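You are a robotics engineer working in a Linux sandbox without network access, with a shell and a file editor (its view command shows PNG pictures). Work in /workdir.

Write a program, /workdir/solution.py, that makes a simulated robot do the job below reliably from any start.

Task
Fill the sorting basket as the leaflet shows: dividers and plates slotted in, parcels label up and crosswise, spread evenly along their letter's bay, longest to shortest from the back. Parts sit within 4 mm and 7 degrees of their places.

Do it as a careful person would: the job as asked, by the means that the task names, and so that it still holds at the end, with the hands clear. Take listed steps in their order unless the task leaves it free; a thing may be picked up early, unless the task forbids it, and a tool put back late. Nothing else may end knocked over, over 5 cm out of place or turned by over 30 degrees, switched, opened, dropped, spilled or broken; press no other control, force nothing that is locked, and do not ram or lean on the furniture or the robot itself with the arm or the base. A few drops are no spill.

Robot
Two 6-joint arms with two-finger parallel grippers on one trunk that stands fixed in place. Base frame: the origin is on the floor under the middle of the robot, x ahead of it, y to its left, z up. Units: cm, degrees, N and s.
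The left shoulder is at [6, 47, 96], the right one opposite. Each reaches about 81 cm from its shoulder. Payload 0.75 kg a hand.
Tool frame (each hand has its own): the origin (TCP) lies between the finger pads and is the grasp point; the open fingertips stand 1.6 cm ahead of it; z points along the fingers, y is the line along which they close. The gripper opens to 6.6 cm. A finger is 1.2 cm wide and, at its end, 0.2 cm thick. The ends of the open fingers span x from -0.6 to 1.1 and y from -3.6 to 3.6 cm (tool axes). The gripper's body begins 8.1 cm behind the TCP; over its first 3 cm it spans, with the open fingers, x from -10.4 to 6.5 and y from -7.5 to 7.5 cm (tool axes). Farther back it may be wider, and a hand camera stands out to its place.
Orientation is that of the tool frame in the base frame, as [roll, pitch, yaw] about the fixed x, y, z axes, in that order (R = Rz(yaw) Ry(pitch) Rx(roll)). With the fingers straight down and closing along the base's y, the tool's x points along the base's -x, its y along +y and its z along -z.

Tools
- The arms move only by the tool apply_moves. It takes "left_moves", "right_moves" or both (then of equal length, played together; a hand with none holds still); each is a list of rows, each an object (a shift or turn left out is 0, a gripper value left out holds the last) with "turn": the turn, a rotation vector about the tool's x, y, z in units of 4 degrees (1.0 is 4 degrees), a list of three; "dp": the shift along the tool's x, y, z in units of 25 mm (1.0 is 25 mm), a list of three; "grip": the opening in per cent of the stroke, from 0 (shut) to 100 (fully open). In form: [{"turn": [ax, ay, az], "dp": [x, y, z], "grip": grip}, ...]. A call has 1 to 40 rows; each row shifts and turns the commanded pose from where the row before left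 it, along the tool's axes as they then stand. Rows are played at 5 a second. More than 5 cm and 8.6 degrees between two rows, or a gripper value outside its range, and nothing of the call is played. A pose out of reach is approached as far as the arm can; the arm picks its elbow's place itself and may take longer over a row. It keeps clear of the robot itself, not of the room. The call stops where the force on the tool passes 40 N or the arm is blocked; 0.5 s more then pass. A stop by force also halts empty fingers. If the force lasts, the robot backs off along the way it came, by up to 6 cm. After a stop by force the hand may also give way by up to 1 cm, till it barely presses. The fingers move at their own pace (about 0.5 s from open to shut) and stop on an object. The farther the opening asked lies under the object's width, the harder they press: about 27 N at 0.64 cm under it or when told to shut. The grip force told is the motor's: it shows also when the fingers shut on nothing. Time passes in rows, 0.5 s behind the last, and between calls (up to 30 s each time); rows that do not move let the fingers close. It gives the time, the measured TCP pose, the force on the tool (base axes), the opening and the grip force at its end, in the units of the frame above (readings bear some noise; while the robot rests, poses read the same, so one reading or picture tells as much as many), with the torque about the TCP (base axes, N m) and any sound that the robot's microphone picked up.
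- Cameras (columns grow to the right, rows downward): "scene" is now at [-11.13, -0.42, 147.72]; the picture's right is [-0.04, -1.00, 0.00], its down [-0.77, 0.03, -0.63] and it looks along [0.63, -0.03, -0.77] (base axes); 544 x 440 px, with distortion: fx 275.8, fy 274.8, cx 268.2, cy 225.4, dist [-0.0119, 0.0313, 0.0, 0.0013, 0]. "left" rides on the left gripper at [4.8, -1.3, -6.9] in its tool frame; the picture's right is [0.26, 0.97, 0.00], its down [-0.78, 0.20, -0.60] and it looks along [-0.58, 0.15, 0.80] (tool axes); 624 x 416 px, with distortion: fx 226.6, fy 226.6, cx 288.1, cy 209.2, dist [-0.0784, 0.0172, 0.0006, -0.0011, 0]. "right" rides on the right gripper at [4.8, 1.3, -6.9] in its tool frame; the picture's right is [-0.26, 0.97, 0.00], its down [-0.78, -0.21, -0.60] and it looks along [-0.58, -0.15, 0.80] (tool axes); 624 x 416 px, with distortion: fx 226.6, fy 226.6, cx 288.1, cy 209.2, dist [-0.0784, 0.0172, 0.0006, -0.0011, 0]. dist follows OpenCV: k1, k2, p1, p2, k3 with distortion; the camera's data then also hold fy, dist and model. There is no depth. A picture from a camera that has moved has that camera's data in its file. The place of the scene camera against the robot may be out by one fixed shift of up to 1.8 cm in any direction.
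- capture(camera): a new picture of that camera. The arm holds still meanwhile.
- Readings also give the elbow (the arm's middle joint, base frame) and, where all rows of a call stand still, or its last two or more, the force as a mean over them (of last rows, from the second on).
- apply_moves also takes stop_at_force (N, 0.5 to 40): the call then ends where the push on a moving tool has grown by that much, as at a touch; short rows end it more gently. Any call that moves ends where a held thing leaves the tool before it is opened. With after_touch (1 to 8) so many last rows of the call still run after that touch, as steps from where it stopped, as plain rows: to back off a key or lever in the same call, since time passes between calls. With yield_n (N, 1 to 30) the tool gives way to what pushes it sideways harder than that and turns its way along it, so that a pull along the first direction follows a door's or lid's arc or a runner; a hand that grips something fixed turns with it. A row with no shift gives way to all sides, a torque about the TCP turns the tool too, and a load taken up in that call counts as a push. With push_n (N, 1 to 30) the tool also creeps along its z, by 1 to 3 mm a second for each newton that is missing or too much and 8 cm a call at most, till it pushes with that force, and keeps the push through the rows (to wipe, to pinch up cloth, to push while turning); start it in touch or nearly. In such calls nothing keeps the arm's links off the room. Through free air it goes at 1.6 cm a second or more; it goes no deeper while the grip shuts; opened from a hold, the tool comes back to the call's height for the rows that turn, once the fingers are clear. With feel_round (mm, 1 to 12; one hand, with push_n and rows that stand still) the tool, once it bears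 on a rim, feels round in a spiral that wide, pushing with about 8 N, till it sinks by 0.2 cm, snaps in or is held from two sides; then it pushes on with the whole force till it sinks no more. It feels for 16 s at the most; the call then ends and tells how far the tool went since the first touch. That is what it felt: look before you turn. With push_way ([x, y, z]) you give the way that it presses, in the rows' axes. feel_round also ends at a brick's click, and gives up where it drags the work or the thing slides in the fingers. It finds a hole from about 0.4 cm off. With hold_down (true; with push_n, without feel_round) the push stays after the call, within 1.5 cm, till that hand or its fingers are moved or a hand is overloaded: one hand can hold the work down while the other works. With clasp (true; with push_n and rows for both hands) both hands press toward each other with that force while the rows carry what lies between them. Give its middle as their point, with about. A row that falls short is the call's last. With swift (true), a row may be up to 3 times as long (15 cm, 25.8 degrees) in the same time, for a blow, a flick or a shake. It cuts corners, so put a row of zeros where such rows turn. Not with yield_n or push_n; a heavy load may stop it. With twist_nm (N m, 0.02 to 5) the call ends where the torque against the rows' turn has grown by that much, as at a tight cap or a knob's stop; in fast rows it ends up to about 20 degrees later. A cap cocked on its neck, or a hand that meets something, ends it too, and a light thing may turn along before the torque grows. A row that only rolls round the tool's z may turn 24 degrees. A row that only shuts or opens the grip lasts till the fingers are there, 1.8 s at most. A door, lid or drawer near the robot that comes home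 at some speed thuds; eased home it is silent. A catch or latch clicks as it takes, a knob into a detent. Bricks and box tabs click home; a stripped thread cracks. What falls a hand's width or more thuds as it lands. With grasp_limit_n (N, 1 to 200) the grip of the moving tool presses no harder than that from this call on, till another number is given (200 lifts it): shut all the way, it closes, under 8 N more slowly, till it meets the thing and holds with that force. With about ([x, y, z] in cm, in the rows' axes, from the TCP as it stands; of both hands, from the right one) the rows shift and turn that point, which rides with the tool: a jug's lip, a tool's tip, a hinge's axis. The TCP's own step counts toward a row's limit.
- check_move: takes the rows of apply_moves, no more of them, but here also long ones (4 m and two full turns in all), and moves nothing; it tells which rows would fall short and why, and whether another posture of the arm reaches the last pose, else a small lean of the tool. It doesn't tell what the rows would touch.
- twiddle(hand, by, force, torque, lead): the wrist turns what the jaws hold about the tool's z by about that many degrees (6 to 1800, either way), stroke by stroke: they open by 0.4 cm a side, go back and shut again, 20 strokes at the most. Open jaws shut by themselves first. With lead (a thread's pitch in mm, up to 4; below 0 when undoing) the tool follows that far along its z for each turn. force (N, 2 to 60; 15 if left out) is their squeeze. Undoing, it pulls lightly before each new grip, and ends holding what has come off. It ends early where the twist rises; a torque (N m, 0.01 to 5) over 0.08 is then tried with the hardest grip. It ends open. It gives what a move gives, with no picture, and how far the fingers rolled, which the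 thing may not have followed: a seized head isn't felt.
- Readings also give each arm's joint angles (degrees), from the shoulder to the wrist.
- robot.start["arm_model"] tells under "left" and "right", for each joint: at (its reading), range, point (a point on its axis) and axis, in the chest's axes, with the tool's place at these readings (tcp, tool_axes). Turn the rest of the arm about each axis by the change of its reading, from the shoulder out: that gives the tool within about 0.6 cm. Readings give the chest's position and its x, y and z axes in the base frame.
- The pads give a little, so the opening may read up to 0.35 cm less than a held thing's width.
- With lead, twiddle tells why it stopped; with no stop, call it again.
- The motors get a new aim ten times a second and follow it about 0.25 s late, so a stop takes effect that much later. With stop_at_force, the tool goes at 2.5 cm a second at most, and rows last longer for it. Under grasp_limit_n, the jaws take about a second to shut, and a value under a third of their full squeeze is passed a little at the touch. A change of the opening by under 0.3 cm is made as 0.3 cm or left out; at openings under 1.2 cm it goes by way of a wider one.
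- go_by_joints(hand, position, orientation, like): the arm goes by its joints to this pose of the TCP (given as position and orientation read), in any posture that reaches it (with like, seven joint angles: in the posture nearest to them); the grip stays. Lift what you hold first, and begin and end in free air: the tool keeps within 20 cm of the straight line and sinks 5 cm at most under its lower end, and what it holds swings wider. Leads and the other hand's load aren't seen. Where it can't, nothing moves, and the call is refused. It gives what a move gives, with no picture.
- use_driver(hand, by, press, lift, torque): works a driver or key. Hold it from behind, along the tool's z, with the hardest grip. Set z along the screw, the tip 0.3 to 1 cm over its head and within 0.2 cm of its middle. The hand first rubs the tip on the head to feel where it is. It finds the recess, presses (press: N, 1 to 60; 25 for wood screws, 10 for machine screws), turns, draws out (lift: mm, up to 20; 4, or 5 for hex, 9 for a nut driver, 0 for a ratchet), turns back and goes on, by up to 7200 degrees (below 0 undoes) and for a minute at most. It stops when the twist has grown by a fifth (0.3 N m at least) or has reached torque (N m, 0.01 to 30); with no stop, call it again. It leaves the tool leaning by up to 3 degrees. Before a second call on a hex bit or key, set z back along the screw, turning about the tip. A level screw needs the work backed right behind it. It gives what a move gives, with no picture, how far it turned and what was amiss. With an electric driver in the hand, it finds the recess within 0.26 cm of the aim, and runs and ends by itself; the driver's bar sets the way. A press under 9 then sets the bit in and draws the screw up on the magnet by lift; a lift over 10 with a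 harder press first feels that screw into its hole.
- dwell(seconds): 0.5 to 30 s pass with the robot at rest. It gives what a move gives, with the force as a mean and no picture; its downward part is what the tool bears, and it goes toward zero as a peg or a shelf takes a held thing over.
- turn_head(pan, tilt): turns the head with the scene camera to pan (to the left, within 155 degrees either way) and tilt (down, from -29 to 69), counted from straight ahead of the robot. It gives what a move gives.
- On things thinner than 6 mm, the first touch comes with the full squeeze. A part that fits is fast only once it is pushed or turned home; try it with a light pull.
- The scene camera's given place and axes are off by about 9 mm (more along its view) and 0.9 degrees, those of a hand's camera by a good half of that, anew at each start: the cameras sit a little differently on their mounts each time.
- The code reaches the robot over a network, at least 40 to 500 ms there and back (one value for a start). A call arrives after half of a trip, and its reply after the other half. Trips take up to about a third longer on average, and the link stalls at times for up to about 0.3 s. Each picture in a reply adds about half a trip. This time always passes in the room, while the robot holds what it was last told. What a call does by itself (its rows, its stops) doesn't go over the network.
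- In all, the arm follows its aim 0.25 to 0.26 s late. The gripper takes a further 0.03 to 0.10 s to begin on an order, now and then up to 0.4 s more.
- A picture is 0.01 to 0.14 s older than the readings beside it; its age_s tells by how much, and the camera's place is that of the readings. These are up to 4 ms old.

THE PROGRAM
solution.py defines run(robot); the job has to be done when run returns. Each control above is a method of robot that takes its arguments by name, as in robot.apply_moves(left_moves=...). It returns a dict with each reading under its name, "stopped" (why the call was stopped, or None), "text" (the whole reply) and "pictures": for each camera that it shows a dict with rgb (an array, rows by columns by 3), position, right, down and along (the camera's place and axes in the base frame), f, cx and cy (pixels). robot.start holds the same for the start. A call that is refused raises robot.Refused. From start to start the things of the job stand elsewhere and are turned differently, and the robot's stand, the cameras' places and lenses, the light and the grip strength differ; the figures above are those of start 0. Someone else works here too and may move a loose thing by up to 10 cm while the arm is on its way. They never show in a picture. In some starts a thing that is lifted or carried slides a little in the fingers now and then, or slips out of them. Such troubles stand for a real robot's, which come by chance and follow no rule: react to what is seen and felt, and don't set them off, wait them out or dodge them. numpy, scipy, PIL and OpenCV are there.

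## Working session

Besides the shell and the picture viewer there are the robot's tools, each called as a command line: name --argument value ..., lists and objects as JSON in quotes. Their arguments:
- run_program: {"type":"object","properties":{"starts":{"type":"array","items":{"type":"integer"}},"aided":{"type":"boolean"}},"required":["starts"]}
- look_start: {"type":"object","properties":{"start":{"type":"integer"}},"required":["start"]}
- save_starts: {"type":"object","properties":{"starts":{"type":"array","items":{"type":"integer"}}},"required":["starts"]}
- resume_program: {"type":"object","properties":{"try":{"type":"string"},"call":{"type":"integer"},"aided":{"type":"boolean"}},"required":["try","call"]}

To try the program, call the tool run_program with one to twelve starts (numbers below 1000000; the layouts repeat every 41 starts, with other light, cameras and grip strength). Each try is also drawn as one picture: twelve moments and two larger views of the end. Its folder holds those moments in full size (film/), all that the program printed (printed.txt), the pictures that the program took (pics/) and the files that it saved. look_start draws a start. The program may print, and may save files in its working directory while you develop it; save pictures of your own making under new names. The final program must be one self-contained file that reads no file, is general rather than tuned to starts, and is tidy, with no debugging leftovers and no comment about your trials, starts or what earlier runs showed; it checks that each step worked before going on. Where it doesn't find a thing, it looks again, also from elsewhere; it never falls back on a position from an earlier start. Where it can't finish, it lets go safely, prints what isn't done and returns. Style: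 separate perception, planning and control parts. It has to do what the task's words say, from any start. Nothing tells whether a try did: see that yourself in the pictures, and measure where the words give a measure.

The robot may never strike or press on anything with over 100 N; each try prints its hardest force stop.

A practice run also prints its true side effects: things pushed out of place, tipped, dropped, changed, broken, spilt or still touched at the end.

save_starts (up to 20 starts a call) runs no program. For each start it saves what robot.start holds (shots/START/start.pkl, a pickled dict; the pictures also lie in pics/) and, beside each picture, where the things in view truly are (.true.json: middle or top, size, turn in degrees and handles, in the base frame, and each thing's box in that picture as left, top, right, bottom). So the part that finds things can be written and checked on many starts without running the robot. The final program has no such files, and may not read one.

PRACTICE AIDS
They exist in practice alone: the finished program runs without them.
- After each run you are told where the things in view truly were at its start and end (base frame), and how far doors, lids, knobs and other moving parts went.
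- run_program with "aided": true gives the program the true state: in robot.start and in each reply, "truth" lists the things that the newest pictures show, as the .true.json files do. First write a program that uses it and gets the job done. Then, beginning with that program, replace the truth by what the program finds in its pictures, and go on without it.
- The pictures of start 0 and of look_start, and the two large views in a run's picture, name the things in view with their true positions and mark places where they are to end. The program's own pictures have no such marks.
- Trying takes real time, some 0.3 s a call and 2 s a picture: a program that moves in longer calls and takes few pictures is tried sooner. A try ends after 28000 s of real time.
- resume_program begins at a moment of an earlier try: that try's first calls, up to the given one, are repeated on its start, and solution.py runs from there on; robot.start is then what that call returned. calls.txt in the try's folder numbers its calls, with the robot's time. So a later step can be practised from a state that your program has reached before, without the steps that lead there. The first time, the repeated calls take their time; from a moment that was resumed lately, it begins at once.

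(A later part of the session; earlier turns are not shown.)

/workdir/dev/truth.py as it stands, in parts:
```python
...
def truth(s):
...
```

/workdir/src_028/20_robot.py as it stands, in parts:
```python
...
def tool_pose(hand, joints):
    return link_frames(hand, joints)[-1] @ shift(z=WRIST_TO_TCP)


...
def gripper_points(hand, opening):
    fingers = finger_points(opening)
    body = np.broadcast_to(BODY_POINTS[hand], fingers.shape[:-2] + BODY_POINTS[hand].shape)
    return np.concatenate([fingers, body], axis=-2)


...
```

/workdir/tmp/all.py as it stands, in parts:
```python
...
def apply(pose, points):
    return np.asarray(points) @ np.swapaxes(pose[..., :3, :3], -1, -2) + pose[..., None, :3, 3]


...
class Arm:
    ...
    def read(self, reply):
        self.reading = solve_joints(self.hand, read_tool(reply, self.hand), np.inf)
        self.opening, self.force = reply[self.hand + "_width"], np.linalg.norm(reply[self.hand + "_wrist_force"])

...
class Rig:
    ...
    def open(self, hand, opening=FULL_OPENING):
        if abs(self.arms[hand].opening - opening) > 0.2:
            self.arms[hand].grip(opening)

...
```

```bash
cd /workdir && grep -c "sticks" runs/02[3-8]*/log.txt | grep -v ":0"; grep -h -A1 "stopped in row" runs/028_start51/trace.txt | cut -c1-260 | head -8; grep -B3 "stopped in row" runs/028_start51/trace.txt | cut -c1-200 | head -8;  grep -n "PLATFORM\|TABLE_\|LEAFLET" src/30_kit.py src/20_robot.py; echo; sed -n '/^tiny parcel/,/^roll/p' runs/028_start45/log.txt | cut -c1-200 | head -40
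```

```text
runs/028_start51/log.txt:3
857 2020.4 search plate B {'right_moves': 26} ["right joints allow a turn about the tool's z of: [80.0, -270.0]", 'the right forearm leant on something, up to 7 N', 'stops so far: 1', 'stopped in row 13 (right hand): the arm was blocked (hand on something outs
    right cmd [-30.7  17.5 111.5  43.1  77.4 -25.6] read-cmd [ 11.6   1.5  -8.3  -8.9   2.7 120.3] lag [2.39 3.87 1.42] F [-2.7  0.6  0.1] J [-19.0, 19.1, 0.0, 103.2, 34.3, 80.1, 94.6]
--
873 2062.6 search plate B {'right_moves': 26} ["right joints allow a turn about the tool's z of: [80.0, -270.0]", 'the right forearm leant on something, up to 7 N', 'stops so far: 2', 'stopped in row 13 (right hand): the arm was blocked (hand on something outs
    right cmd [-30.7  16.8 112.   43.4  77.2 -25.9] read-cmd [ 11.9   2.   -9.1  -9.    2.6 120.1] lag [2.63 3.91 1.48] F [-2.2  0.9 -0.1] J [-18.8, 18.9, 0.0, 102.9, 34.4, 79.8, 94.1]
--
883 2091.5 search plate B {'right_moves': 15} ["right joints allow a turn about the tool's z of: [270.0, -70.0]", 'the right forearm leant on something, up to 30 N', 'stops so far: 3', 'stopped in row 12 (right hand): the arm was blocked; the commanded pose is
    right cmd [-39.2  -6.7 133.8  26.9  73.7 -84.2] read-cmd [ 12.    5.8  -7.1  -5.3   3.3 -18.5] lag [2.4  2.05 0.38] F [-0.6  0.3 -0.2] J [-27.2, -0.9, 0.0, 126.6, 21.6, 77.0, -102.7]
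    right cmd [ -5.1  11.3 100.   13.7  74.2  51.8] read-cmd [ 0.3  1.3  1.2 -0.2  0.1  0.7] lag [-0.36  0.06 -0.55] F [ 0.7  0.1 -1.7] J [-4.8, 12.7, 0.0, 101.2, 13.6, 74.2, 52.4]
855 2016.3 search plate B {'right_moves': 20} ["right joints allow a turn about the tool's z of: [10.0, -330.0]"]
    right cmd [-17.3  21.6  94.   25.3  82.  159.8] read-cmd [-0.   0.   1.4 -0.2 -0.5 -0.4] lag [-0.23 -0.09  0.29] F [-2.6  0.3  0.3] J [-17.3, 21.6, 0.0, 95.4, 25.1, 81.4, 159.3]
857 2020.4 search plate B {'right_moves': 26} ["right joints allow a turn about the tool's z of: [80.0, -270.0]", 'the right forearm leant on something, up to 7 N', 'stops so far: 1', 'stopped in row 
--
    right cmd [ -5.   10.6 100.4  13.8  74.1  51.6] read-cmd [ 0.3  2.2  0.1 -0.6  0.5  1. ] lag [-0.08 -0.03 -0.43] F [ 1.1  0.1 -1.8] J [-4.6, 12.9, 0.0, 100.4, 13.2, 74.6, 52.5]
871 2058.4 search plate B {'right_moves': 20} ["right joints allow a turn about the tool's z of: [10.0, -330.0]", 'stops so far: 1']
    right cmd [-17.3  21.2  94.6  25.5  81.7 160. ] read-cmd [ 0.3  0.6  0.3 -0.5 -0.2  0.4] lag [ 0.05 -0.03  0.46] F [-2.5  2.  -0.5] J [-17.0, 21.8, 0.0, 94.9, 25.1, 81.4, 160.3]
src/30_kit.py:8:TABLE_TOP, BOARD_TOP, BASKET_FLOOR = 75.0, 75.8, 76.2
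src/30_kit.py:10:LEAFLET_FOOT, LEAFLET_SIDE, LEAFLET_SLOPE, LEAFLET_TOP = 23.0, 8.0, 1.8, 103.0  # from the middle of the board
src/30_kit.py:11:TABLE_FRONT, TABLE_SIDE = -20.5, 58.0  # from the middle of the board
src/20_robot.py:13:PLATFORM_FRONT, PLATFORM_TOP = 20.0, 84.0

tiny parcel t=1150 real 1163 call 571 v143
 pick left axis x pad [0.  0.  0.4] lean 40 tip 0 at [72.77 28.06 76.7 ]
  v146 RESULT tiny parcel +3 None 
  v146 confirm GONE
  SEARCH tiny parcel [72.77 28.06 76.7 ] t=1171 real 1178 call 579 v147
  SEARCHED [ 67.24  20.35  76.7   -0.02   0.02 -97.93] truth-est [ 0.06 -0.03 -0.  ] yaw -0 tilt 0 (est tilt 0) t=1183 real 1186 call 585 v150
  EXC NoWay('no way to bring the tiny parcel to its place')
roll parcel t=1183 real 1188 call 585 v150
tiny parcel t=1939 real 1884 call 982 v239
  EXC NoWay('no way to bring the tiny parcel to its place')
review t=1939 real 1885 call 982 v239
  RELOCATE t=1939 real 1885 call 982 v239
  v240 RESULT left divider +0 [ 0. -0.  0.  0.] truth-est [  0.39 -11.16  -0.  ] yaw 0 tilt 0 (est tilt 0)
  v240 RESULT right divider +0 [ 0. -0.  0.  0.] truth-est [ 0.24 -0.02 -0.  ] yaw 0 tilt 0 (est tilt 0)
  v241 RESULT plate A +1 [0. 0. 0. 0.] truth-est [0.02 0.08 0.  ] yaw 0 tilt 0 (est tilt 0)
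  v242 RESULT plate C +1 [0. 0. 0. 0.] truth-est [0.04 0.   0.  ] yaw 0 tilt 0 (est tilt 0)
  v243 RESULT plate B +1 [0. 0. 0. 0.] truth-est [-0.02 -0.01  0.  ] yaw 0 tilt 0 (est tilt 0)
  v243 RESULT thick parcel +0 [-0.07  0.18 -0.    0.24] truth-est [ 0.01 -0.05  0.  ] yaw 1 tilt 0 (est tilt 0)
  v243 RESULT flat parcel +0 [ 0.07 -0.    0.01  0.26] truth-est [-0.   -0.01 -0.06] yaw -0 tilt 0 (est tilt 0)
  v244 RESULT tiny parcel +1 [-9.28 28.76 -0.39 -8.34] truth-est [ 0.1  -0.05 -0.01] yaw -1 tilt 0 (est tilt 0)
    basket unseen [-13.15  -2.18] -0.01
  v245 RESULT roll parcel +1 [-0.08 -0.02  0.   -0.09] truth-est [ 0.01 -0.02 -0.  ] yaw 0 tilt 0 (est tilt 0)
  v246 RESULT long parcel +1 [-0.07 -0.08 -0.01  0.77] truth-est [ 0.03 -0.02  0.01] yaw 0 tilt 0 (est tilt 0)
  v246 RESULT short parcel +0 [ 0.07 -0.15 -0.01  0.67] truth-est [0.03 0.01 0.01] yaw -1 tilt 0 (est tilt 0)
  v246 RESULT slim parcel +0 [0.13 0.12 0.01 0.3 ] truth-est [ 0.03  0.06 -0.01] yaw -0 tilt 0 (est tilt 0)
  v247 RESULT wide parcel +1 [ 0.2   0.05 -0.    0.65] truth-est [0.04 0.02 0.  ] yaw 0 tilt 0 (est tilt 0)
  v247 RESULT square parcel +0 [ 0.13 -0.02  0.01  0.59] truth-est [ 0.11  0.04 -0.01] yaw 1 tilt 0 (est tilt 0)
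  v247 RESULT stubby parcel +0 [-0.07 -0.19  0.01  0.49] truth-est [ 0.09  0.02 -0.01] yaw -0 tilt 0 (est tilt 0)
tiny parcel t=1974 real 1911 call 1000 v248
  EXC NoWay('no way to bring the tiny parcel to its place')
review t=1974 real 1913 call 1000 v248
  RELOCATE t=1974 real 1913 call 1000 v248
  v249 RESULT left divider +0 [0. 0. 0. 0.] truth-est [  0.39 -11.18  -0.  ] yaw 0 tilt 0 (est tilt 0)
  v249 RESULT right divider +0 [ 0. -0.  0.  0.] truth-est [ 0.24 -0.04 -0.  ] yaw 0 tilt 0 (est tilt 0)
  v250 RESULT plate A +1 [0. 0. 0. 0.] truth-est [0.03 0.09 0.  ] yaw 0 tilt 0 (est tilt 0)
  v251 RESULT plate C +1 [0. 0. 0. 0.] truth-est [0.07 0.   0.  ] yaw 0 tilt 0 (est tilt 0)
  v252 RESULT plate B +1 [ 0. -0.  0.  0.] truth-est [0.   0.03 0.  ] yaw 0 tilt 0 (est tilt 0)
  v252 RESULT thick parcel +0 [-0.09  0.18 -0.    0.33] truth-est [ 0.03 -0.04  0.  ] yaw 1 tilt 0 (est tilt 0)
  v252 RESULT flat parcel +0 [ 0.07 -0.    0.02  0.03] truth-est [ 0.02  0.01 -0.07] yaw 0 tilt 0 (est tilt 0)
  v253 RESULT tiny parcel +1 [-9.29 28.78 -0.39 -8.01] truth-est [ 0.08 -0.03 -0.01] yaw -1 tilt 0 (est tilt 0)
```

View /workdir/runs/028_start51/film.png

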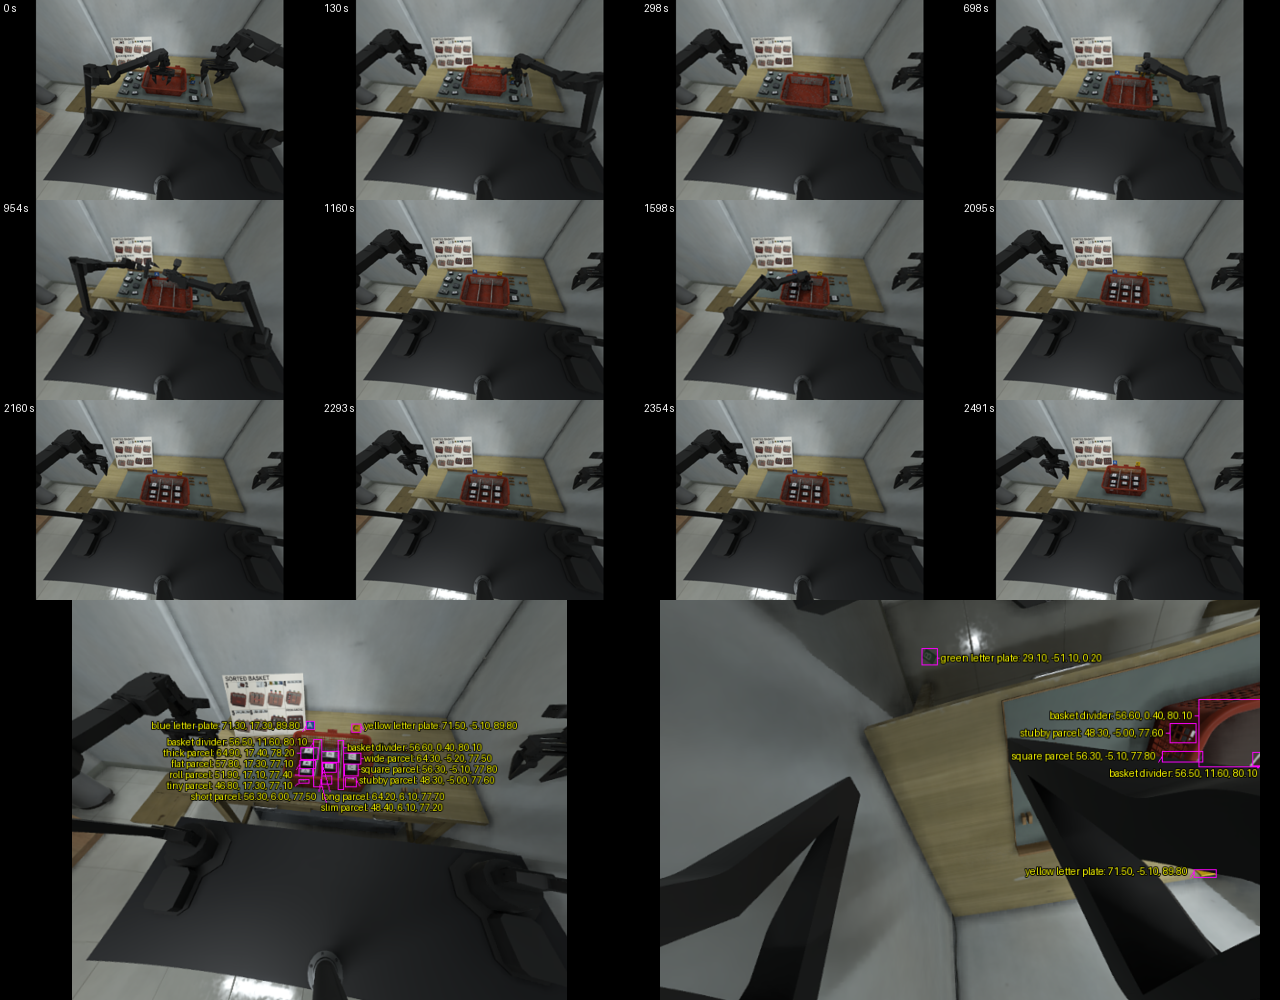

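```bash
cd /workdir && sed -n 1,148p src/20_robot.py; cat > tmp/a3.py <<'EOF'
exec(open('/workdir/dev/lib.py').read())
import re
for d in sorted(glob.glob('/workdir/runs/02[4-8]_*')):
    s=int(d.split('start')[1]);b=truth(s%41)[1] if s%41<40 else None
    lo,hi=0,0;stop=False
    for l in open(d+'/trace.txt'):
        if l[0].isdigit(): stop='stopped in row' in l or 'leant' in l;txt=l;continue
        h=l.split()[0];J=np.array(eval(l.split(' J ')[1]))[[0,1,3,4,5,6]]
        P=apply(tool_pose(h,J),gripper_points(h,6.6))
        if stop: print('   STOP',h,'y',P[:,1].min().round(1),P[np.argmin(P[:,1])],'tool',tool_pose(h,J)[:3,3],J,re.findall(r"'the [^']*leant[^']*'",txt))
        else: lo,hi=min(lo,P[:,1].min()),max(hi,P[:,1].max())
    print(d[14:],b,round(lo,1),round(hi,1))
EOF
python3 tmp/a3.py
```

```text
# ======================================================================================================================
# Model of the robot
# ======================================================================================================================

HANDS = ("left", "right")
SIDE = {"left": 1, "right": -1}
SHOULDER = {hand: np.array([6.0, 47.0 * SIDE[hand], 96.0]) for hand in HANDS}
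ELBOW_OFFSET, UPPER_ARM, FOREARM, WRIST_TO_TCP = 5.96, 30.0, 30.0, 19.98
JOINT_LOW = np.array([-100.0, -95.0, 27.0, -130.0, 12.0, -170.0])
JOINT_HIGH = np.array([100.0, 66.0, 160.0, 130.0, 120.0, 170.0])
JOINT_LEVER = np.array([1.0, 1.0, 0.6, 0.35, 0.35, 0.15])  # cm that the hand moves for one degree, roughly
LINK_MASSES = ((0.8, 1.6, 21.0), (0.79, 0.0, 10.6), (0.32, 0.0, 25.2), (0.41, 0.0, 4.6), (0.7, -2.0, 9.5))  # kg, x, z
PLATFORM_FRONT, PLATFORM_TOP = 20.0, 84.0

FULL_OPENING, FINGERTIP = 6.6, 1.6
PAD = np.array([0.15, 0.0, 0.9])  # where the fingers press, in the tool frame
# Cross-sections of a finger: z, least x, greatest x, and how far its outside lies beyond half the opening.
FINGER = np.array([(-7.4, -2.6, 2.6, 3.1), (-5.0, -2.6, 2.6, 2.7), (-4.0, -2.3, 2.3, 2.55), (-3.0, -2.1, 2.0, 2.15),
                   (-2.0, -1.8, 1.9, 1.75), (-1.0, -1.3, 1.6, 1.35), (0.0, -0.75, 1.25, 0.85), (1.0, -0.5, 0.85, 0.4),
                   (1.6, -0.35, 0.7, 0.15)])
# The corners of a finger's front end as its camera sees them: x, how far beyond half the opening, z.
FINGER_END = np.array([(0.8, 0.03, 1.6), (0.8, 0.18, 1.6), (-0.23, 0.03, 1.6),
                       (1.48, 0.45, -2.0), (1.48, 2.0, -2.0), (-1.58, 0.45, -2.0)])


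def other(hand):
    return HANDS[1 - HANDS.index(hand)]


def read_tool(reply, hand):
    """The tool pose as the robot reads it."""
    rotation = Rotation.from_euler("xyz", reply[hand + "_orientation"], degrees=True)
    return make_pose(rotation.as_matrix(), reply[hand + "_position"])


def link_frames(hand, joints):
    """The frames of the six links, each with its origin on its joint."""
    q, sign = np.moveaxis(np.asarray(joints, float), -1, 0), -SIDE[hand]
    steps = (shift(*SHOULDER[hand]) @ turn("z", sign * q[0]), turn("y", q[1]),
             shift(ELBOW_OFFSET, 0, UPPER_ARM) @ turn("y", q[2]), shift(z=FOREARM) @ turn("z", sign * q[3]),
             turn("y", q[4]), turn("z", sign * q[5]))
    return list(itertools.accumulate(steps, np.matmul))


def tool_pose(hand, joints):
    return link_frames(hand, joints)[-1] @ shift(z=WRIST_TO_TCP)


def solve_joints(hand, tool, excess=0.001):
    """The joint angles for a tool pose, with the elbow up; not a number where it is out of reach by the excess."""
    wrist = tool[..., :3, 3] - WRIST_TO_TCP * tool[..., :3, 2] - SHOULDER[hand]
    upper, bend = np.hypot(ELBOW_OFFSET, UPPER_ARM), np.arctan2(ELBOW_OFFSET, UPPER_ARM)
    cosine = ((wrist ** 2).sum(axis=-1) - upper ** 2 - FOREARM ** 2) / (2 * upper * FOREARM)
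    elbow = np.arccos(np.where(abs(cosine) < 1 + excess, np.clip(cosine, -1, 1), np.nan))
    waist = np.arctan2(wrist[..., 1], wrist[..., 0])
    shoulder = (np.arctan2(np.hypot(wrist[..., 0], wrist[..., 1]), wrist[..., 2]) - bend
                - np.arctan2(FOREARM * np.sin(elbow), upper + FOREARM * np.cos(elbow)))
    rest = inverse(turn("z", np.degrees(waist)) @ turn("y", np.degrees(shoulder + elbow + bend))) @ tool
    sign = -SIDE[hand]
    return np.degrees(np.stack([sign * waist, shoulder, elbow + bend,
                                sign * np.arctan2(rest[..., 1, 2], rest[..., 0, 2]),
                                np.arccos(np.clip(rest[..., 2, 2], -1, 1)),
                                sign * np.arctan2(rest[..., 2, 1], -rest[..., 2, 0])], axis=-1))


class ArmModel:
    """How an arm truly stands for what it reads, given the errors of its joints, base, gripper and camera mount."""

    DOUBT = np.array([[2.0] * 6, [0.3] * 5 + [0.01], [0.15] * 3 + [0.5] * 3, [0.5, 0.5, 1.0] + [0.5] * 3])

    def __init__(self, hand, told_mount, errors=np.zeros((4, 6))):
        self.hand, self.told_mount, self.errors = hand, told_mount, errors
        self.base = shift(*SHOULDER[hand]) @ from_vector(errors[1]) @ shift(*-SHOULDER[hand])
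        self.gripper, self.mount = from_vector(errors[2]), told_mount @ from_vector(errors[3])

    def tool(self, reading):
        return self.base @ tool_pose(self.hand, reading + self.errors[0]) @ self.gripper

    def joints(self, reading):
        """The joint angles at which a faultless arm has its tool where this one has."""
        return reading + wrap(solve_joints(self.hand, self.tool(reading), np.inf) - reading)

    def reading(self, joints):
        tool = inverse(self.base) @ tool_pose(self.hand, joints) @ inverse(self.gripper)
        return joints + wrap(solve_joints(self.hand, tool, np.inf) - self.errors[0] - joints)


def joint_room(joints):
    """The degrees left to the nearest end of a joint's working range, far below zero for a pose out of reach."""
    return np.nan_to_num(np.minimum(joints - JOINT_LOW, JOINT_HIGH - joints).min(axis=-1), nan=-99.0)


def gravity_moments(hand, joints):
    """The moment of the arm's weight about each joint, in kg cm."""
    frames, sign = link_frames(hand, joints), -SIDE[hand]
    moments = np.zeros(np.shape(joints))
    for link, (mass, x, z) in enumerate(LINK_MASSES, start=1):
        centre = (frames[link] @ [x, 0, z, 1])[..., :3]
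        for joint in range(link + 1):
            axis = frames[joint][..., :3, 1] if joint in (1, 2, 4) else sign * frames[joint][..., :3, 2]
            moments[..., joint] += mass * (np.cross(centre - frames[joint][..., :3, 3], [0, 0, -1]) * axis).sum(-1)
    return moments


def body_boxes(hand):
    """Boxes round the gripper's rail, camera, camera stalk, motor, rear housing and wrist, in the tool frame."""
    near, far = sorted((-0.3 * SIDE[hand], -2.7 * SIDE[hand]))
    return np.array([[(-2.1, -7.7, -9.8), (2.1, 7.7, -7.4)], [(4.2, near, -9.3), (6.4, far, -7.2)],
                     [(1.0, near, -11.0), (5.5, far, -8.6)], [(-6.0, -2.3, -13.7), (1.5, 2.3, -9.0)],
                     [(-11.5, -2.3, -13.7), (-6.0, 2.3, -9.7)], [(-2.8, -2.8, -23.0), (2.8, 2.8, -13.7)]])


def finger_section(z):
    return [np.interp(z, FINGER[:, 0], FINGER[:, k]) for k in (1, 2, 3)]


def finger_points(opening):
    """Points on the edges of both fingers, for one opening or for many."""
    z = np.r_[np.arange(-7.4, 0, 0.8), np.arange(0, FINGERTIP + 0.1, 0.4)]
    low, high, outside = finger_section(z)
    edges = ((low, 0 * z), (high, 0 * z), (low, outside), (high, outside), ((low + high) / 2, outside))
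    points = np.vstack([np.column_stack([x, y, z]) for x, y in edges])
    points = points + np.multiply.outer(opening, [[0, 0.5, 0]])
    return np.concatenate([points, points * [1, -1, 1]], axis=-2)


BODY_POINTS = {hand: np.vstack([box_edges(low, high, 0.8 if high[2] > -13 else 2.0) for low, high in body_boxes(hand)])
               for hand in HANDS}


def gripper_points(hand, opening):
    fingers = finger_points(opening)
    body = np.broadcast_to(BODY_POINTS[hand], fingers.shape[:-2] + BODY_POINTS[hand].shape)
    return np.concatenate([fingers, body], axis=-2)


def gripper_distance(hand, points, narrowest, widest):
    """The distance of points in the tool frame from a gripper whose fingers move between two openings."""
    x, y, z = np.moveaxis(points, -1, 0)
    low, high, outside = finger_section(z)
    beyond = np.stack([np.maximum(low - x, x - high), np.maximum(narrowest / 2 - abs(y), abs(y) - widest / 2 - outside),
                       np.maximum(FINGER[0, 0] - z, z - FINGERTIP)])
    distance = 0.93 * np.linalg.norm(np.maximum(beyond, 0), axis=0)
    for box in body_boxes(hand):
        distance = np.minimum(distance, box_distance(points, *box))
    return distance


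024_start1 [46.2 -9. ] -63.2 53.9
   STOP left y 32.6 [31.01 32.64 97.81] tool [31.03 44.6  84.31] [  6.6  -4.  141.4  -2.2  39.8 -89.7] []
024_start13 [46.2  6. ] -53.9 59.4
024_start16 [56.2 -9. ] -57.8 57.0
024_start21 [41.2 -4. ] -53.7 54.4
   STOP right y -42.1 [ 51.34 -42.11 102.11] tool [ 53.28 -34.33  94.74] [15.2 27.  73.2 -0.5 78.4 12.7] []
024_start3 [56.2  1. ] -58.4 59.6
024_start5 [51.2 -4. ] -53.8 53.7
024_start8 [46.2  1. ] -53.9 59.7
024_start9 [51.2  6. ] -53.7 58.3
025_start1 [46.2 -9. ] -63.3 53.8
025_start11 [46.2 -4. ] -57.0 60.8
025_start14 [51.2  1. ] -54.1 56.9
   STOP right y -37.3 [ 25.42 -37.3   89.17] tool [ 26.34 -30.95  81.5 ] [ 39.1   6.2 136.2  -1.6  42.1 -61.9] []
025_start21 [41.2 -4. ] -62.5 54.3
   STOP left y 10.9 [60.06 10.86 95.64] tool [61.95 20.53 84.04] [ 22.8  58.7  36.9   8.1  75.1 -84.1] []
025_start5 [51.2 -4. ] -54.0 53.8
025_start8 [46.2  1. ] -53.9 65.5
026_start17 [46.2 -4. ] -61.3 55.5
   STOP right y -52.9 [ 57.62 -52.92  93.18] tool [ 56.17 -30.86  85.68] [  -2.    45.4   82.    68.7   73.8 -117.7] []
   STOP right y -53.7 [ 58.   -53.66  92.12] tool [ 56.76 -31.69  84.34] [  -2.9   47.3   81.2   69.2   73.  -124.7] []
   STOP right y -53.2 [ 57.75 -53.18  93.19] tool [ 56.36 -31.14  85.66] [  -2.3   45.6   81.6   68.6   73.9 -118.1] []
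026_start23 [51.2  1. ] -65.3 54.1
026_start27 [ 41.2 -14. ] -69.6 53.6
026_start29 [56.2 -9. ] -69.8 54.5
026_start34 [46.2  6. ] -64.0 53.9
026_start6 [51.2 -4. ] -64.5 54.4
027_start17 [46.2 -4. ] -57.9 55.5
027_start22 [56.2 -4. ] -55.4 54.7
027_start27 [ 41.2 -14. ] -64.2 53.6
027_start34 [46.2  6. ] -53.7 54.2
027_start35 [51.2 -9. ] -60.6 54.4
027_start6 [51.2 -4. ] -57.7 54.3
   STOP right y -69.8 [ 40.12 -69.81 107.54] tool [ 40.96 -54.68  89.79] [-30.6  13.1 113.2  37.1  68.2 129.4] ["'the right forearm leant on something, up to 26 N'"]
   STOP right y -69.0 [ 31.23 -68.99 106.69] tool [ 36.58 -53.93  89.68] [-35.2   2.9 128.9  43.8  59.9 -40. ] ["'the right forearm leant on something, up to 23 N'"]
   STOP right y -69.8 [ 40.13 -69.78 107.31] tool [ 40.84 -54.57  89.62] [-30.6  13.3 113.4  37.2  68.3 128.8] ["'the right forearm leant on something, up to 23 N'"]
   STOP right y -69.1 [ 31.33 -69.05 106.36] tool [ 36.66 -53.91  89.42] [-35.2   3.5 128.9  44.2  59.7 -40.7] ["'the right forearm leant on something, up to 23 N'"]
   STOP left y 28.5 [48.36 28.49 88.53] tool [43.67 37.19 80.66] [14.6 35.2 91.3  0.  75.1  9.7] []
   STOP right y -69.9 [ 39.6  -69.88 107.05] tool [ 40.61 -54.59  89.45] [-31.   13.  114.4  37.8  67.6 129. ] ["'the right forearm leant on something, up to 20 N'"]
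   STOP right y -68.7 [ 31.32 -68.68 106.44] tool [ 36.86 -53.8   89.33] [-34.6   3.2 129.3  44.5  58.4 -40.7] ["'the right forearm leant on something, up to 21 N'"]
   STOP right y -69.8 [ 39.68 -69.82 106.95] tool [ 40.67 -54.58  89.3 ] [-30.9  13.2 114.4  37.8  67.3 128.5] ["'the right forearm leant on something, up to 16 N'"]
   STOP right y -68.7 [ 31.28 -68.73 106.27] tool [ 36.89 -53.76  89.27] [-34.7   3.4 129.4  45.   58.4 -41.1] ["'the right forearm leant on something, up to 16 N'"]
   STOP right y -69.8 [ 39.68 -69.83 107.09] tool [ 40.6  -54.53  89.49] [-30.9  13.  114.3  37.7  67.8 129. ] ["'the right forearm leant on something, up to 22 N'"]
   STOP right y -68.6 [ 31.2  -68.6  106.41] tool [ 36.77 -53.68  89.35] [-34.6   3.  129.6  44.7  58.4 -40.8] ["'the right forearm leant on something, up to 17 N'"]
   STOP right y -69.8 [ 39.71 -69.85 106.96] tool [ 40.63 -54.52  89.38] [-30.9  13.2 114.3  37.8  67.7 128.9] ["'the right forearm leant on something, up to 20 N'"]
   STOP right y -68.6 [ 31.34 -68.64 106.27] tool [ 36.96 -53.67  89.27] [-34.5   3.4 129.4  45.1  58.3 -41.1] ["'the right forearm leant on something, up to 21 N'"]
028_start41 [56.2  1. ] -68.1 67.5
028_start45 [61.2  1. ] -54.3 60.4
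028_start48 [56.2 -9. ] -61.5 54.2
   STOP right y -65.2 [ 45.32 -65.21 106.24] tool [ 42.72 -47.91  90.79] [-19.   19.1 103.2  34.3  80.1  94.6] ["'the right forearm leant on something, up to 7 N'"]
   STOP right y -65.1 [ 45.44 -65.08 106.55] tool [ 43.01 -47.86  90.99] [-18.8  18.9 102.9  34.4  79.8  94.1] ["'the right forearm leant on something, up to 7 N'"]
   STOP right y -65.3 [ 34.27 -65.27 109.23] tool [ 29.68 -51.11  91.26] [ -27.2   -0.9  126.6   21.6   77.  -102.7] ["'the right forearm leant on something, up to 30 N'"]
   STOP right y -65.4 [ 33.57 -65.35 109.02] tool [ 29.26 -50.93  91.18] [-27.6  -1.4 127.6  22.   76.9 -99.9] ["'the right forearm leant on something, up to 28 N'"]
   STOP right y -65.4 [ 33.27 -65.42 109.  ] tool [ 29.31 -50.93  91.14] [-27.8  -1.6 127.9  22.4  76.4 -98.7] ["'the right forearm leant on something, up to 28 N'"]
   STOP right y -65.3 [ 34.04 -65.27 109.14] tool [ 29.41 -51.01  91.25] [ -27.3   -1.1  127.    21.6   77.2 -101.7] ["'the right forearm leant on something, up to 33 N'"]
   STOP right y -65.3 [ 33.9  -65.32 108.99] tool [ 29.34 -50.99  91.14] [ -27.4   -1.   127.2   21.7   77.1 -100.8] ["'the right forearm leant on something, up to 32 N'"]
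   STOP right y -65.3 [ 33.91 -65.3  109.04] tool [ 29.37 -50.97  91.19] [ -27.4   -1.1  127.2   21.8   77.1 -101.3] ["'the right forearm leant on something, up to 32 N'"]
   STOP right y -65.2 [ 34.57 -65.19 109.15] tool [ 29.69 -51.12  91.18] [ -26.9   -0.5  126.3   21.2   77.2 -102.9] ["'the right forearm leant on something, up to 28 N'"]
   STOP right y -65.4 [ 33.59 -65.39 108.73] tool [ 29.12 -50.85  91.03] [-27.6  -1.  127.7  22.   77.1 -99.3] ["'the right forearm leant on something, up to 31 N'"]
028_start51 [56.2  6. ] -63.9 62.9
028_start63 [56.2 -4. ] -55.4 54.9
028_start70 [56.2 -9. ] -68.2 54.5
```

```bash
cd /workdir; cat > tmp/a4.py <<'EOF'
exec(open('/workdir/dev/lib.py').read())
import re
for d,rng in (('028_start51',(329,334)),('028_start51',(348,353)),('028_start51',(368,373)),('028_start51',(386,392))):
    n=0;prev=None
    for l in open('/workdir/runs/'+d+'/trace.txt'):
        if l[0].isdigit(): n=int(l.split()[0]);txt=l;continue
        if rng[0]<=n<=rng[1]:
            h=l.split()[0];J=np.array(eval(l.split(' J ')[1]))[[0,1,3,4,5,6]];c=np.array(l.split('cmd [')[1].split(']')[0].split(),float)
            T=tool_pose(h,J);F=l.split(' F ')[1].split(' J ')[0]
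            print(n,T[:3,3],'d',(T-prev)[:3,3] if prev is not None else '','cmd-read',(tool_pose(h,c)-T)[:3,3],F);prev=T
    print()
EOF
python3 tmp/a4.py; sed -n 1,136p src/30_kit.py | grep -n -i "slot_depth\|stand\|POCKET\|Part(" 
```

```text
329 [ 69.48 -22.09  81.1 ] d  cmd-read [0.7  0.21 1.3 ] [-3.3 -1.9  0.8]
330 [ 69.48 -21.98  81.02] d [ 0.01  0.11 -0.08] cmd-read [0.64 0.24 2.18] [ 0.2 -0.1 -0.9]
332 [ 69.14 -21.99  81.31] d [-0.35 -0.01  0.29] cmd-read [0.91 0.14 3.98] [ 12.1   6.3 -10.8]
333 [ 69.16 -22.04  81.45] d [ 0.03 -0.05  0.14] cmd-read [0.67 0.1  2.07] [ 7.3  2.3 -1.9]

348 [ 69.07 -22.09  80.91] d  cmd-read [0.72 0.1  1.22] [-4.1 -2.2  1.1]
349 [ 69.27 -21.79  81.24] d [0.2  0.3  0.34] cmd-read [0.6  0.04 1.87] [ 0.8  1.  -2.1]
351 [ 69.03 -22.01  81.47] d [-0.24 -0.22  0.22] cmd-read [0.8  0.21 3.87] [13.2  6.1 -9.7]
352 [ 68.99 -22.02  81.41] d [-0.04 -0.01 -0.06] cmd-read [0.61 0.13 2.05] [ 5.   1.1 -2.3]

368 [ 69.44 -22.14  81.24] d  cmd-read [0.38 0.54 1.88] [1.1 1.2 0.5]
369 [ 69.3  -22.01  81.13] d [-0.15  0.13 -0.11] cmd-read [0.45 0.55 1.91] [ 1.8  1.6 -0.6]
371 [ 68.88 -22.01  81.29] d [-0.41 -0.    0.16] cmd-read [0.83 0.22 3.71] [10.5  4.7 -8.6]
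372 [ 68.84 -21.99  81.31] d [-0.04  0.03  0.02] cmd-read [0.68 0.07 2.  ] [ 7.6  4.  -0.2]

386 [ 66.48 -21.86  82.74] d  cmd-read [0.72 0.11 1.11] [-2.6 -1.   2.2]
387 [ 69.1  -21.96  81.09] d [ 2.62 -0.1  -1.64] cmd-read [0.61 0.15 1.13] [-2.3 -0.8  1.3]
389 [ 68.98 -21.99  82.09] d [-0.12 -0.03  0.99] cmd-read [0.74 0.18 3.09] [ 3.7  1.4 -3.2]
390 [ 69.09 -21.94  83.6 ] d [0.11 0.05 1.51] cmd-read [0.71 0.16 2.98] [ 3.1  1.9 -1.9]
391 [ 68.6  -22.06  86.76] d [-0.49 -0.12  3.16] cmd-read [0.45 0.19 2.96] [ 4.2  2.6 -2.5]
392 [54.39  1.27 97.59] d [-14.21  23.33  10.82] cmd-read [-0.06  0.21  1.45] [-4.1 -6.6 -0.2]

5:# lies in its middle: x along its length, y across it, z up, so that a parcel's letter stands upright toward +y.
15:POCKET_X, POCKET_TOP, POCKET_FLOOR = 15.1, 12.4, 10.85
16:SLOT_DEPTH = {"parcel": 0.0, "plate": POCKET_TOP - POCKET_FLOOR, "divider": RIB_TOP}
39:    return Part(name, "divider", np.array([27.2, 0.4, 7.8]), flat_pose(0, y, 3.9, 0))
43:    place = flat_pose(POCKET_X, BAY_Y[letter], POCKET_FLOOR + 2.75, -90)
44:    return Part(f"plate {letter}", "plate", np.array([4.0, 0.4, 5.5]), place, letter)
49:    return Part(f"{name} parcel", "parcel", np.array(size), place, letter, *label)
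77:    """Whether this is a divider or a plate that stands on its edge."""
95:    pocket = (abs(x - POCKET_X) < 0.6) & (abs(wrap(y, BAY_Y["A"])) < 2.35) & (abs(y) < 15)
96:    return np.where(pocket, POCKET_TOP, height)
108:# Points on the outer edge of the rim, beside the corners, handles and pockets, each with its outward direction.
131:def stands_of(part, pose):
```

```bash
cd /workdir && grep -n "\.force" src/*.py dev/hooks.py; sed -n 1,16p src/30_kit.py; sed -n 44,80p src/30_kit.py; cat dev/e11.py; cat dev/t2.py; cat dev/t3.py
```

```text
src/60_arm.py:64:        self.reading = self.opening = self.force = None
src/60_arm.py:70:        self.opening, self.force = reply[self.hand + "_width"], np.linalg.norm(reply[self.hand + "_wrist_force"])
src/60_arm.py:121:            if not alike(*tool_pose(self.hand, np.array([self.reading, aims[-1]])), 1.3 if self.force > 10 else 3.0, 7):
# ======================================================================================================================
# Model of the kit
#
# The basket frame lies on the middle of the basket's floor, with x to its back and y to its left. The frame of a part
# lies in its middle: x along its length, y across it, z up, so that a parcel's letter stands upright toward +y.
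# ======================================================================================================================

TABLE_TOP, BOARD_TOP, BASKET_FLOOR = 75.0, 75.8, 76.2
BOARD_HALF, LIP_HALF, BASKET_ON_BOARD = np.array([19.0, 44.0]), np.array([0.4, 44.0, 1.5]), 1.2
LEAFLET_FOOT, LEAFLET_SIDE, LEAFLET_SLOPE, LEAFLET_TOP = 23.0, 8.0, 1.8, 103.0  # from the middle of the board
TABLE_FRONT, TABLE_SIDE = -20.5, 58.0  # from the middle of the board
FLOOR_HALF, RIM_HALF, RIM_TOP = np.array([12.3, 16.3]), np.array([15.7, 19.6]), 10.7
RIM_PINCH, RIM_WIDTH = (-14.9, 9.7), 1.4  # x and z at which the front rim is held, and its width
SLOT_Y, RIB_TOP = 5.57, 5.75
POCKET_X, POCKET_TOP, POCKET_FLOOR = 15.1, 12.4, 10.85
SLOT_DEPTH = {"parcel": 0.0, "plate": POCKET_TOP - POCKET_FLOOR, "divider": RIB_TOP}
    return Part(f"plate {letter}", "plate", np.array([4.0, 0.4, 5.5]), place, letter)


def parcel(name, letter, x, size, *label):
    place = flat_pose(x, BAY_Y[letter], size[2] / 2, -90)
    return Part(f"{name} parcel", "parcel", np.array(size), place, letter, *label)


# What the leaflet shows, in the order of its steps.
DIVIDERS = [divider("left divider", SLOT_Y), divider("right divider", -SLOT_Y)]
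PLATES = [plate("A"), plate("C"), plate("B")]
PARCELS = [parcel("thick", "A", 8.68, (8.9, 4.9, 4.0), 2.01, -2.0),
           parcel("flat", "A", 1.68, (7.7, 4.1, 1.9), 1.97, 0.0),
           parcel("tiny", "A", -9.48, (4.7, 2.9, 1.8), 1.52, 1.7),
           parcel("roll", "A", -4.3, (6.5, 3.0, 2.4), 1.57, 0.0),
           parcel("long", "B", 7.9, (9.1, 4.5, 3.0), 2.2, 0.0),
           parcel("short", "B", -0.03, (6.9, 3.9, 2.6), 2.2, 1.0),
           parcel("slim", "B", -7.9, (5.5, 2.9, 2.0), 1.66, 0.0),
           parcel("wide", "C", 7.98, (8.5, 5.3, 2.6), 2.07, -1.1),
           parcel("square", "C", -0.12, (6.1, 4.9, 3.2), 2.11, 0.0),
           parcel("stubby", "C", -8.03, (4.9, 3.3, 2.8), 1.84, 1.1)]
PARTS = DIVIDERS + PLATES + PARCELS


FLIPS = np.array([np.eye(4), turn("z", 180), turn("x", 180), turn("y", 180)])  # a box looks the same after these


def turned_like(pose, model):
    """Of the two ways round in which a divider or a plate looks the same, the one that is nearer to a model."""
    return pose if pose[:3, 0] @ model[:3, 0] > 0 else pose @ FLIPS[1]


def is_upright(part, pose):
    """Whether this is a divider or a plate that stands on its edge."""
    return part.kind != "parcel" and abs(pose[2, 2]) > 0.7


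def experiment(J,S):
    LIMIT[0]=2400
    any(J.attempt(J.prepare) for _ in range(3))
    for step in (DIVIDERS,PLATES):
        J.attempt(J.bring_basket_near)
        for p in step: J.bring(p)
    J.attempt(J.rig.park,*HANDS)
    print('undone',[p.name for p in J.undone() if p.kind!='parcel'])
exec(open('/workdir/dev/lib.py').read())
def lean(r): 
    G=r.pose@r.grip
    return 'l%d/t%d'%(round(np.degrees(np.arccos(np.clip(-G[2,2],-1,1)))),round(difference(G,r.tool)[1]))
def ax(g): return 'xyz'[np.argmax(abs(g[:3,1]))]
def sim(s,kinds,limit):
    T,b=truth(s);w=true_world(T.values(),b);out=[]
    if b[0]>43: w.basket=working_places(w)[0]
    t0=time.time()
    for p in PARTS:
        if p not in w.poses: continue
        if p.kind[:2] not in kinds: w.poses[p]=w.target(p);continue
        txt=p.name.split()[0 if p.kind!='plate' else 1]+':';c0=None
        try:
            for it in range(4):
                r,c=Planner(w,p,w.target(p)).from_rest(w.poses[p])
                if c>30:
                    c2,pl=best_working_place(w,p)
                    if c2<c-5: w.move_basket(pl);txt+=' SLIDE%s'%np.round((pl-w.home)[:2,3]);c0=99
                    r,c=Planner(w,p,w.target(p)).from_rest(w.poses[p])
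                if not r: raise Trouble()
                c0=c0 or c;P=Planner(w,p,w.target(p));h,g,wd=r.hand,r.grip,r.width
                txt+=' %.0f %s%s(%s)'%(c,h[0],ax(g),lean(r))
                for k in range(3):
                    st=P.from_hand(h,g,wd)
                    if st is None: raise Trouble()
                    if isinstance(st,Handover): h,g,wd=st.hand,st.grip,st.width;txt+='>>%s%s'%(h[0],ax(g))
                    else: break
                w.poses[p]=st.pose;done=difference(st.pose,w.target(p))[0]<.01
                txt+='->%s(%s)'%('T' if done else 'R%d,%d'%tuple(st.pose[:2,3]),lean(st))
                if done: break
        except Trouble as e:
            txt+=' FAIL';w.poses[p]=w.target(p);c0=99
        if c0>limit: out.append(txt)
    print(s,b,'%.0fs'%(time.time()-t0),' | '.join(out),flush=True)
if __name__=='__main__':
    for s in map(int,sys.argv[3:]): sim(s,sys.argv[1],float(sys.argv[2]))
exec(open('/workdir/dev/t2.py').read().split('def sim')[0])
def free(w,p,q,gap):
    R=Relief(w,p,w.stands);half=abs(q[:3,:3].T@np.eye(3))[:,2]*0+p.size/2
    P=apply(q,np.column_stack(grid(np.linspace(-1,1,20)*(half[0]+gap),np.linspace(-1,1,12)*(half[1]+gap),(0,))))
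    loc=apply(inverse(w.basket),P)
    near=(abs(loc[:,:2])<FLOOR_HALF+0.3+0.2*p.size[2]).all(axis=1)
    other=(R.at(P)>w.ground(P)+.1)&~(abs(loc[:,:2])<RIM_HALF+.3).all(axis=1)
    return not near.any() and not other.any() and (abs((inverse(w.board)@q)[:2,3])<BOARD_HALF-1.5).all()
def trial(s,rng):
    T,b=truth(s);w=true_world(T.values(),b)
    if b[0]>43: w.basket=working_places(w)[0]
    out=[];n=0
    for p in PARTS:
        if p.kind=='parcel' and p in w.poses:
            for _ in range(50):
                a=rng.uniform(0,6.283);q=shift(*rng.uniform(4,10)*np.array([np.cos(a),np.sin(a)]))@w.poses[p]
                if free(w,p,q,.3): break
            else: q=w.poses[p]
            w.poses[p]=q;r,c=Planner(w,p,w.target(p)).from_rest(q);n+=1
            if not r:
                c2,pl=best_working_place(w,p)
                picks=[np.isfinite(PickAccess(Obstacles(w,p),h,p,q,grips_of(p)).costs).sum() for h in HANDS]
                out.append('%s %s yaw %d abs %s picks %s -> %s'%(p.name[:5],(inverse(w.basket)@q)[:2,3].round(1),yaw_of(q),q[:2,3].round(),[int(x) for x in picks],'%.0f'%c2))
                if not np.isfinite(c2): pickle.dump((w.home,w.basket,{k.name:v for k,v in w.poses.items()},w.stands,p.name),open('/workdir/tmp/nw_%d_%s.pkl'%(s,p.name[:5].strip()),'wb'))
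        w.poses[p]=w.target(p)
    print(s,b,n,' | '.join(out),flush=True)
for s in map(int,sys.argv[1:]): trial(s,np.random.default_rng(s))
```

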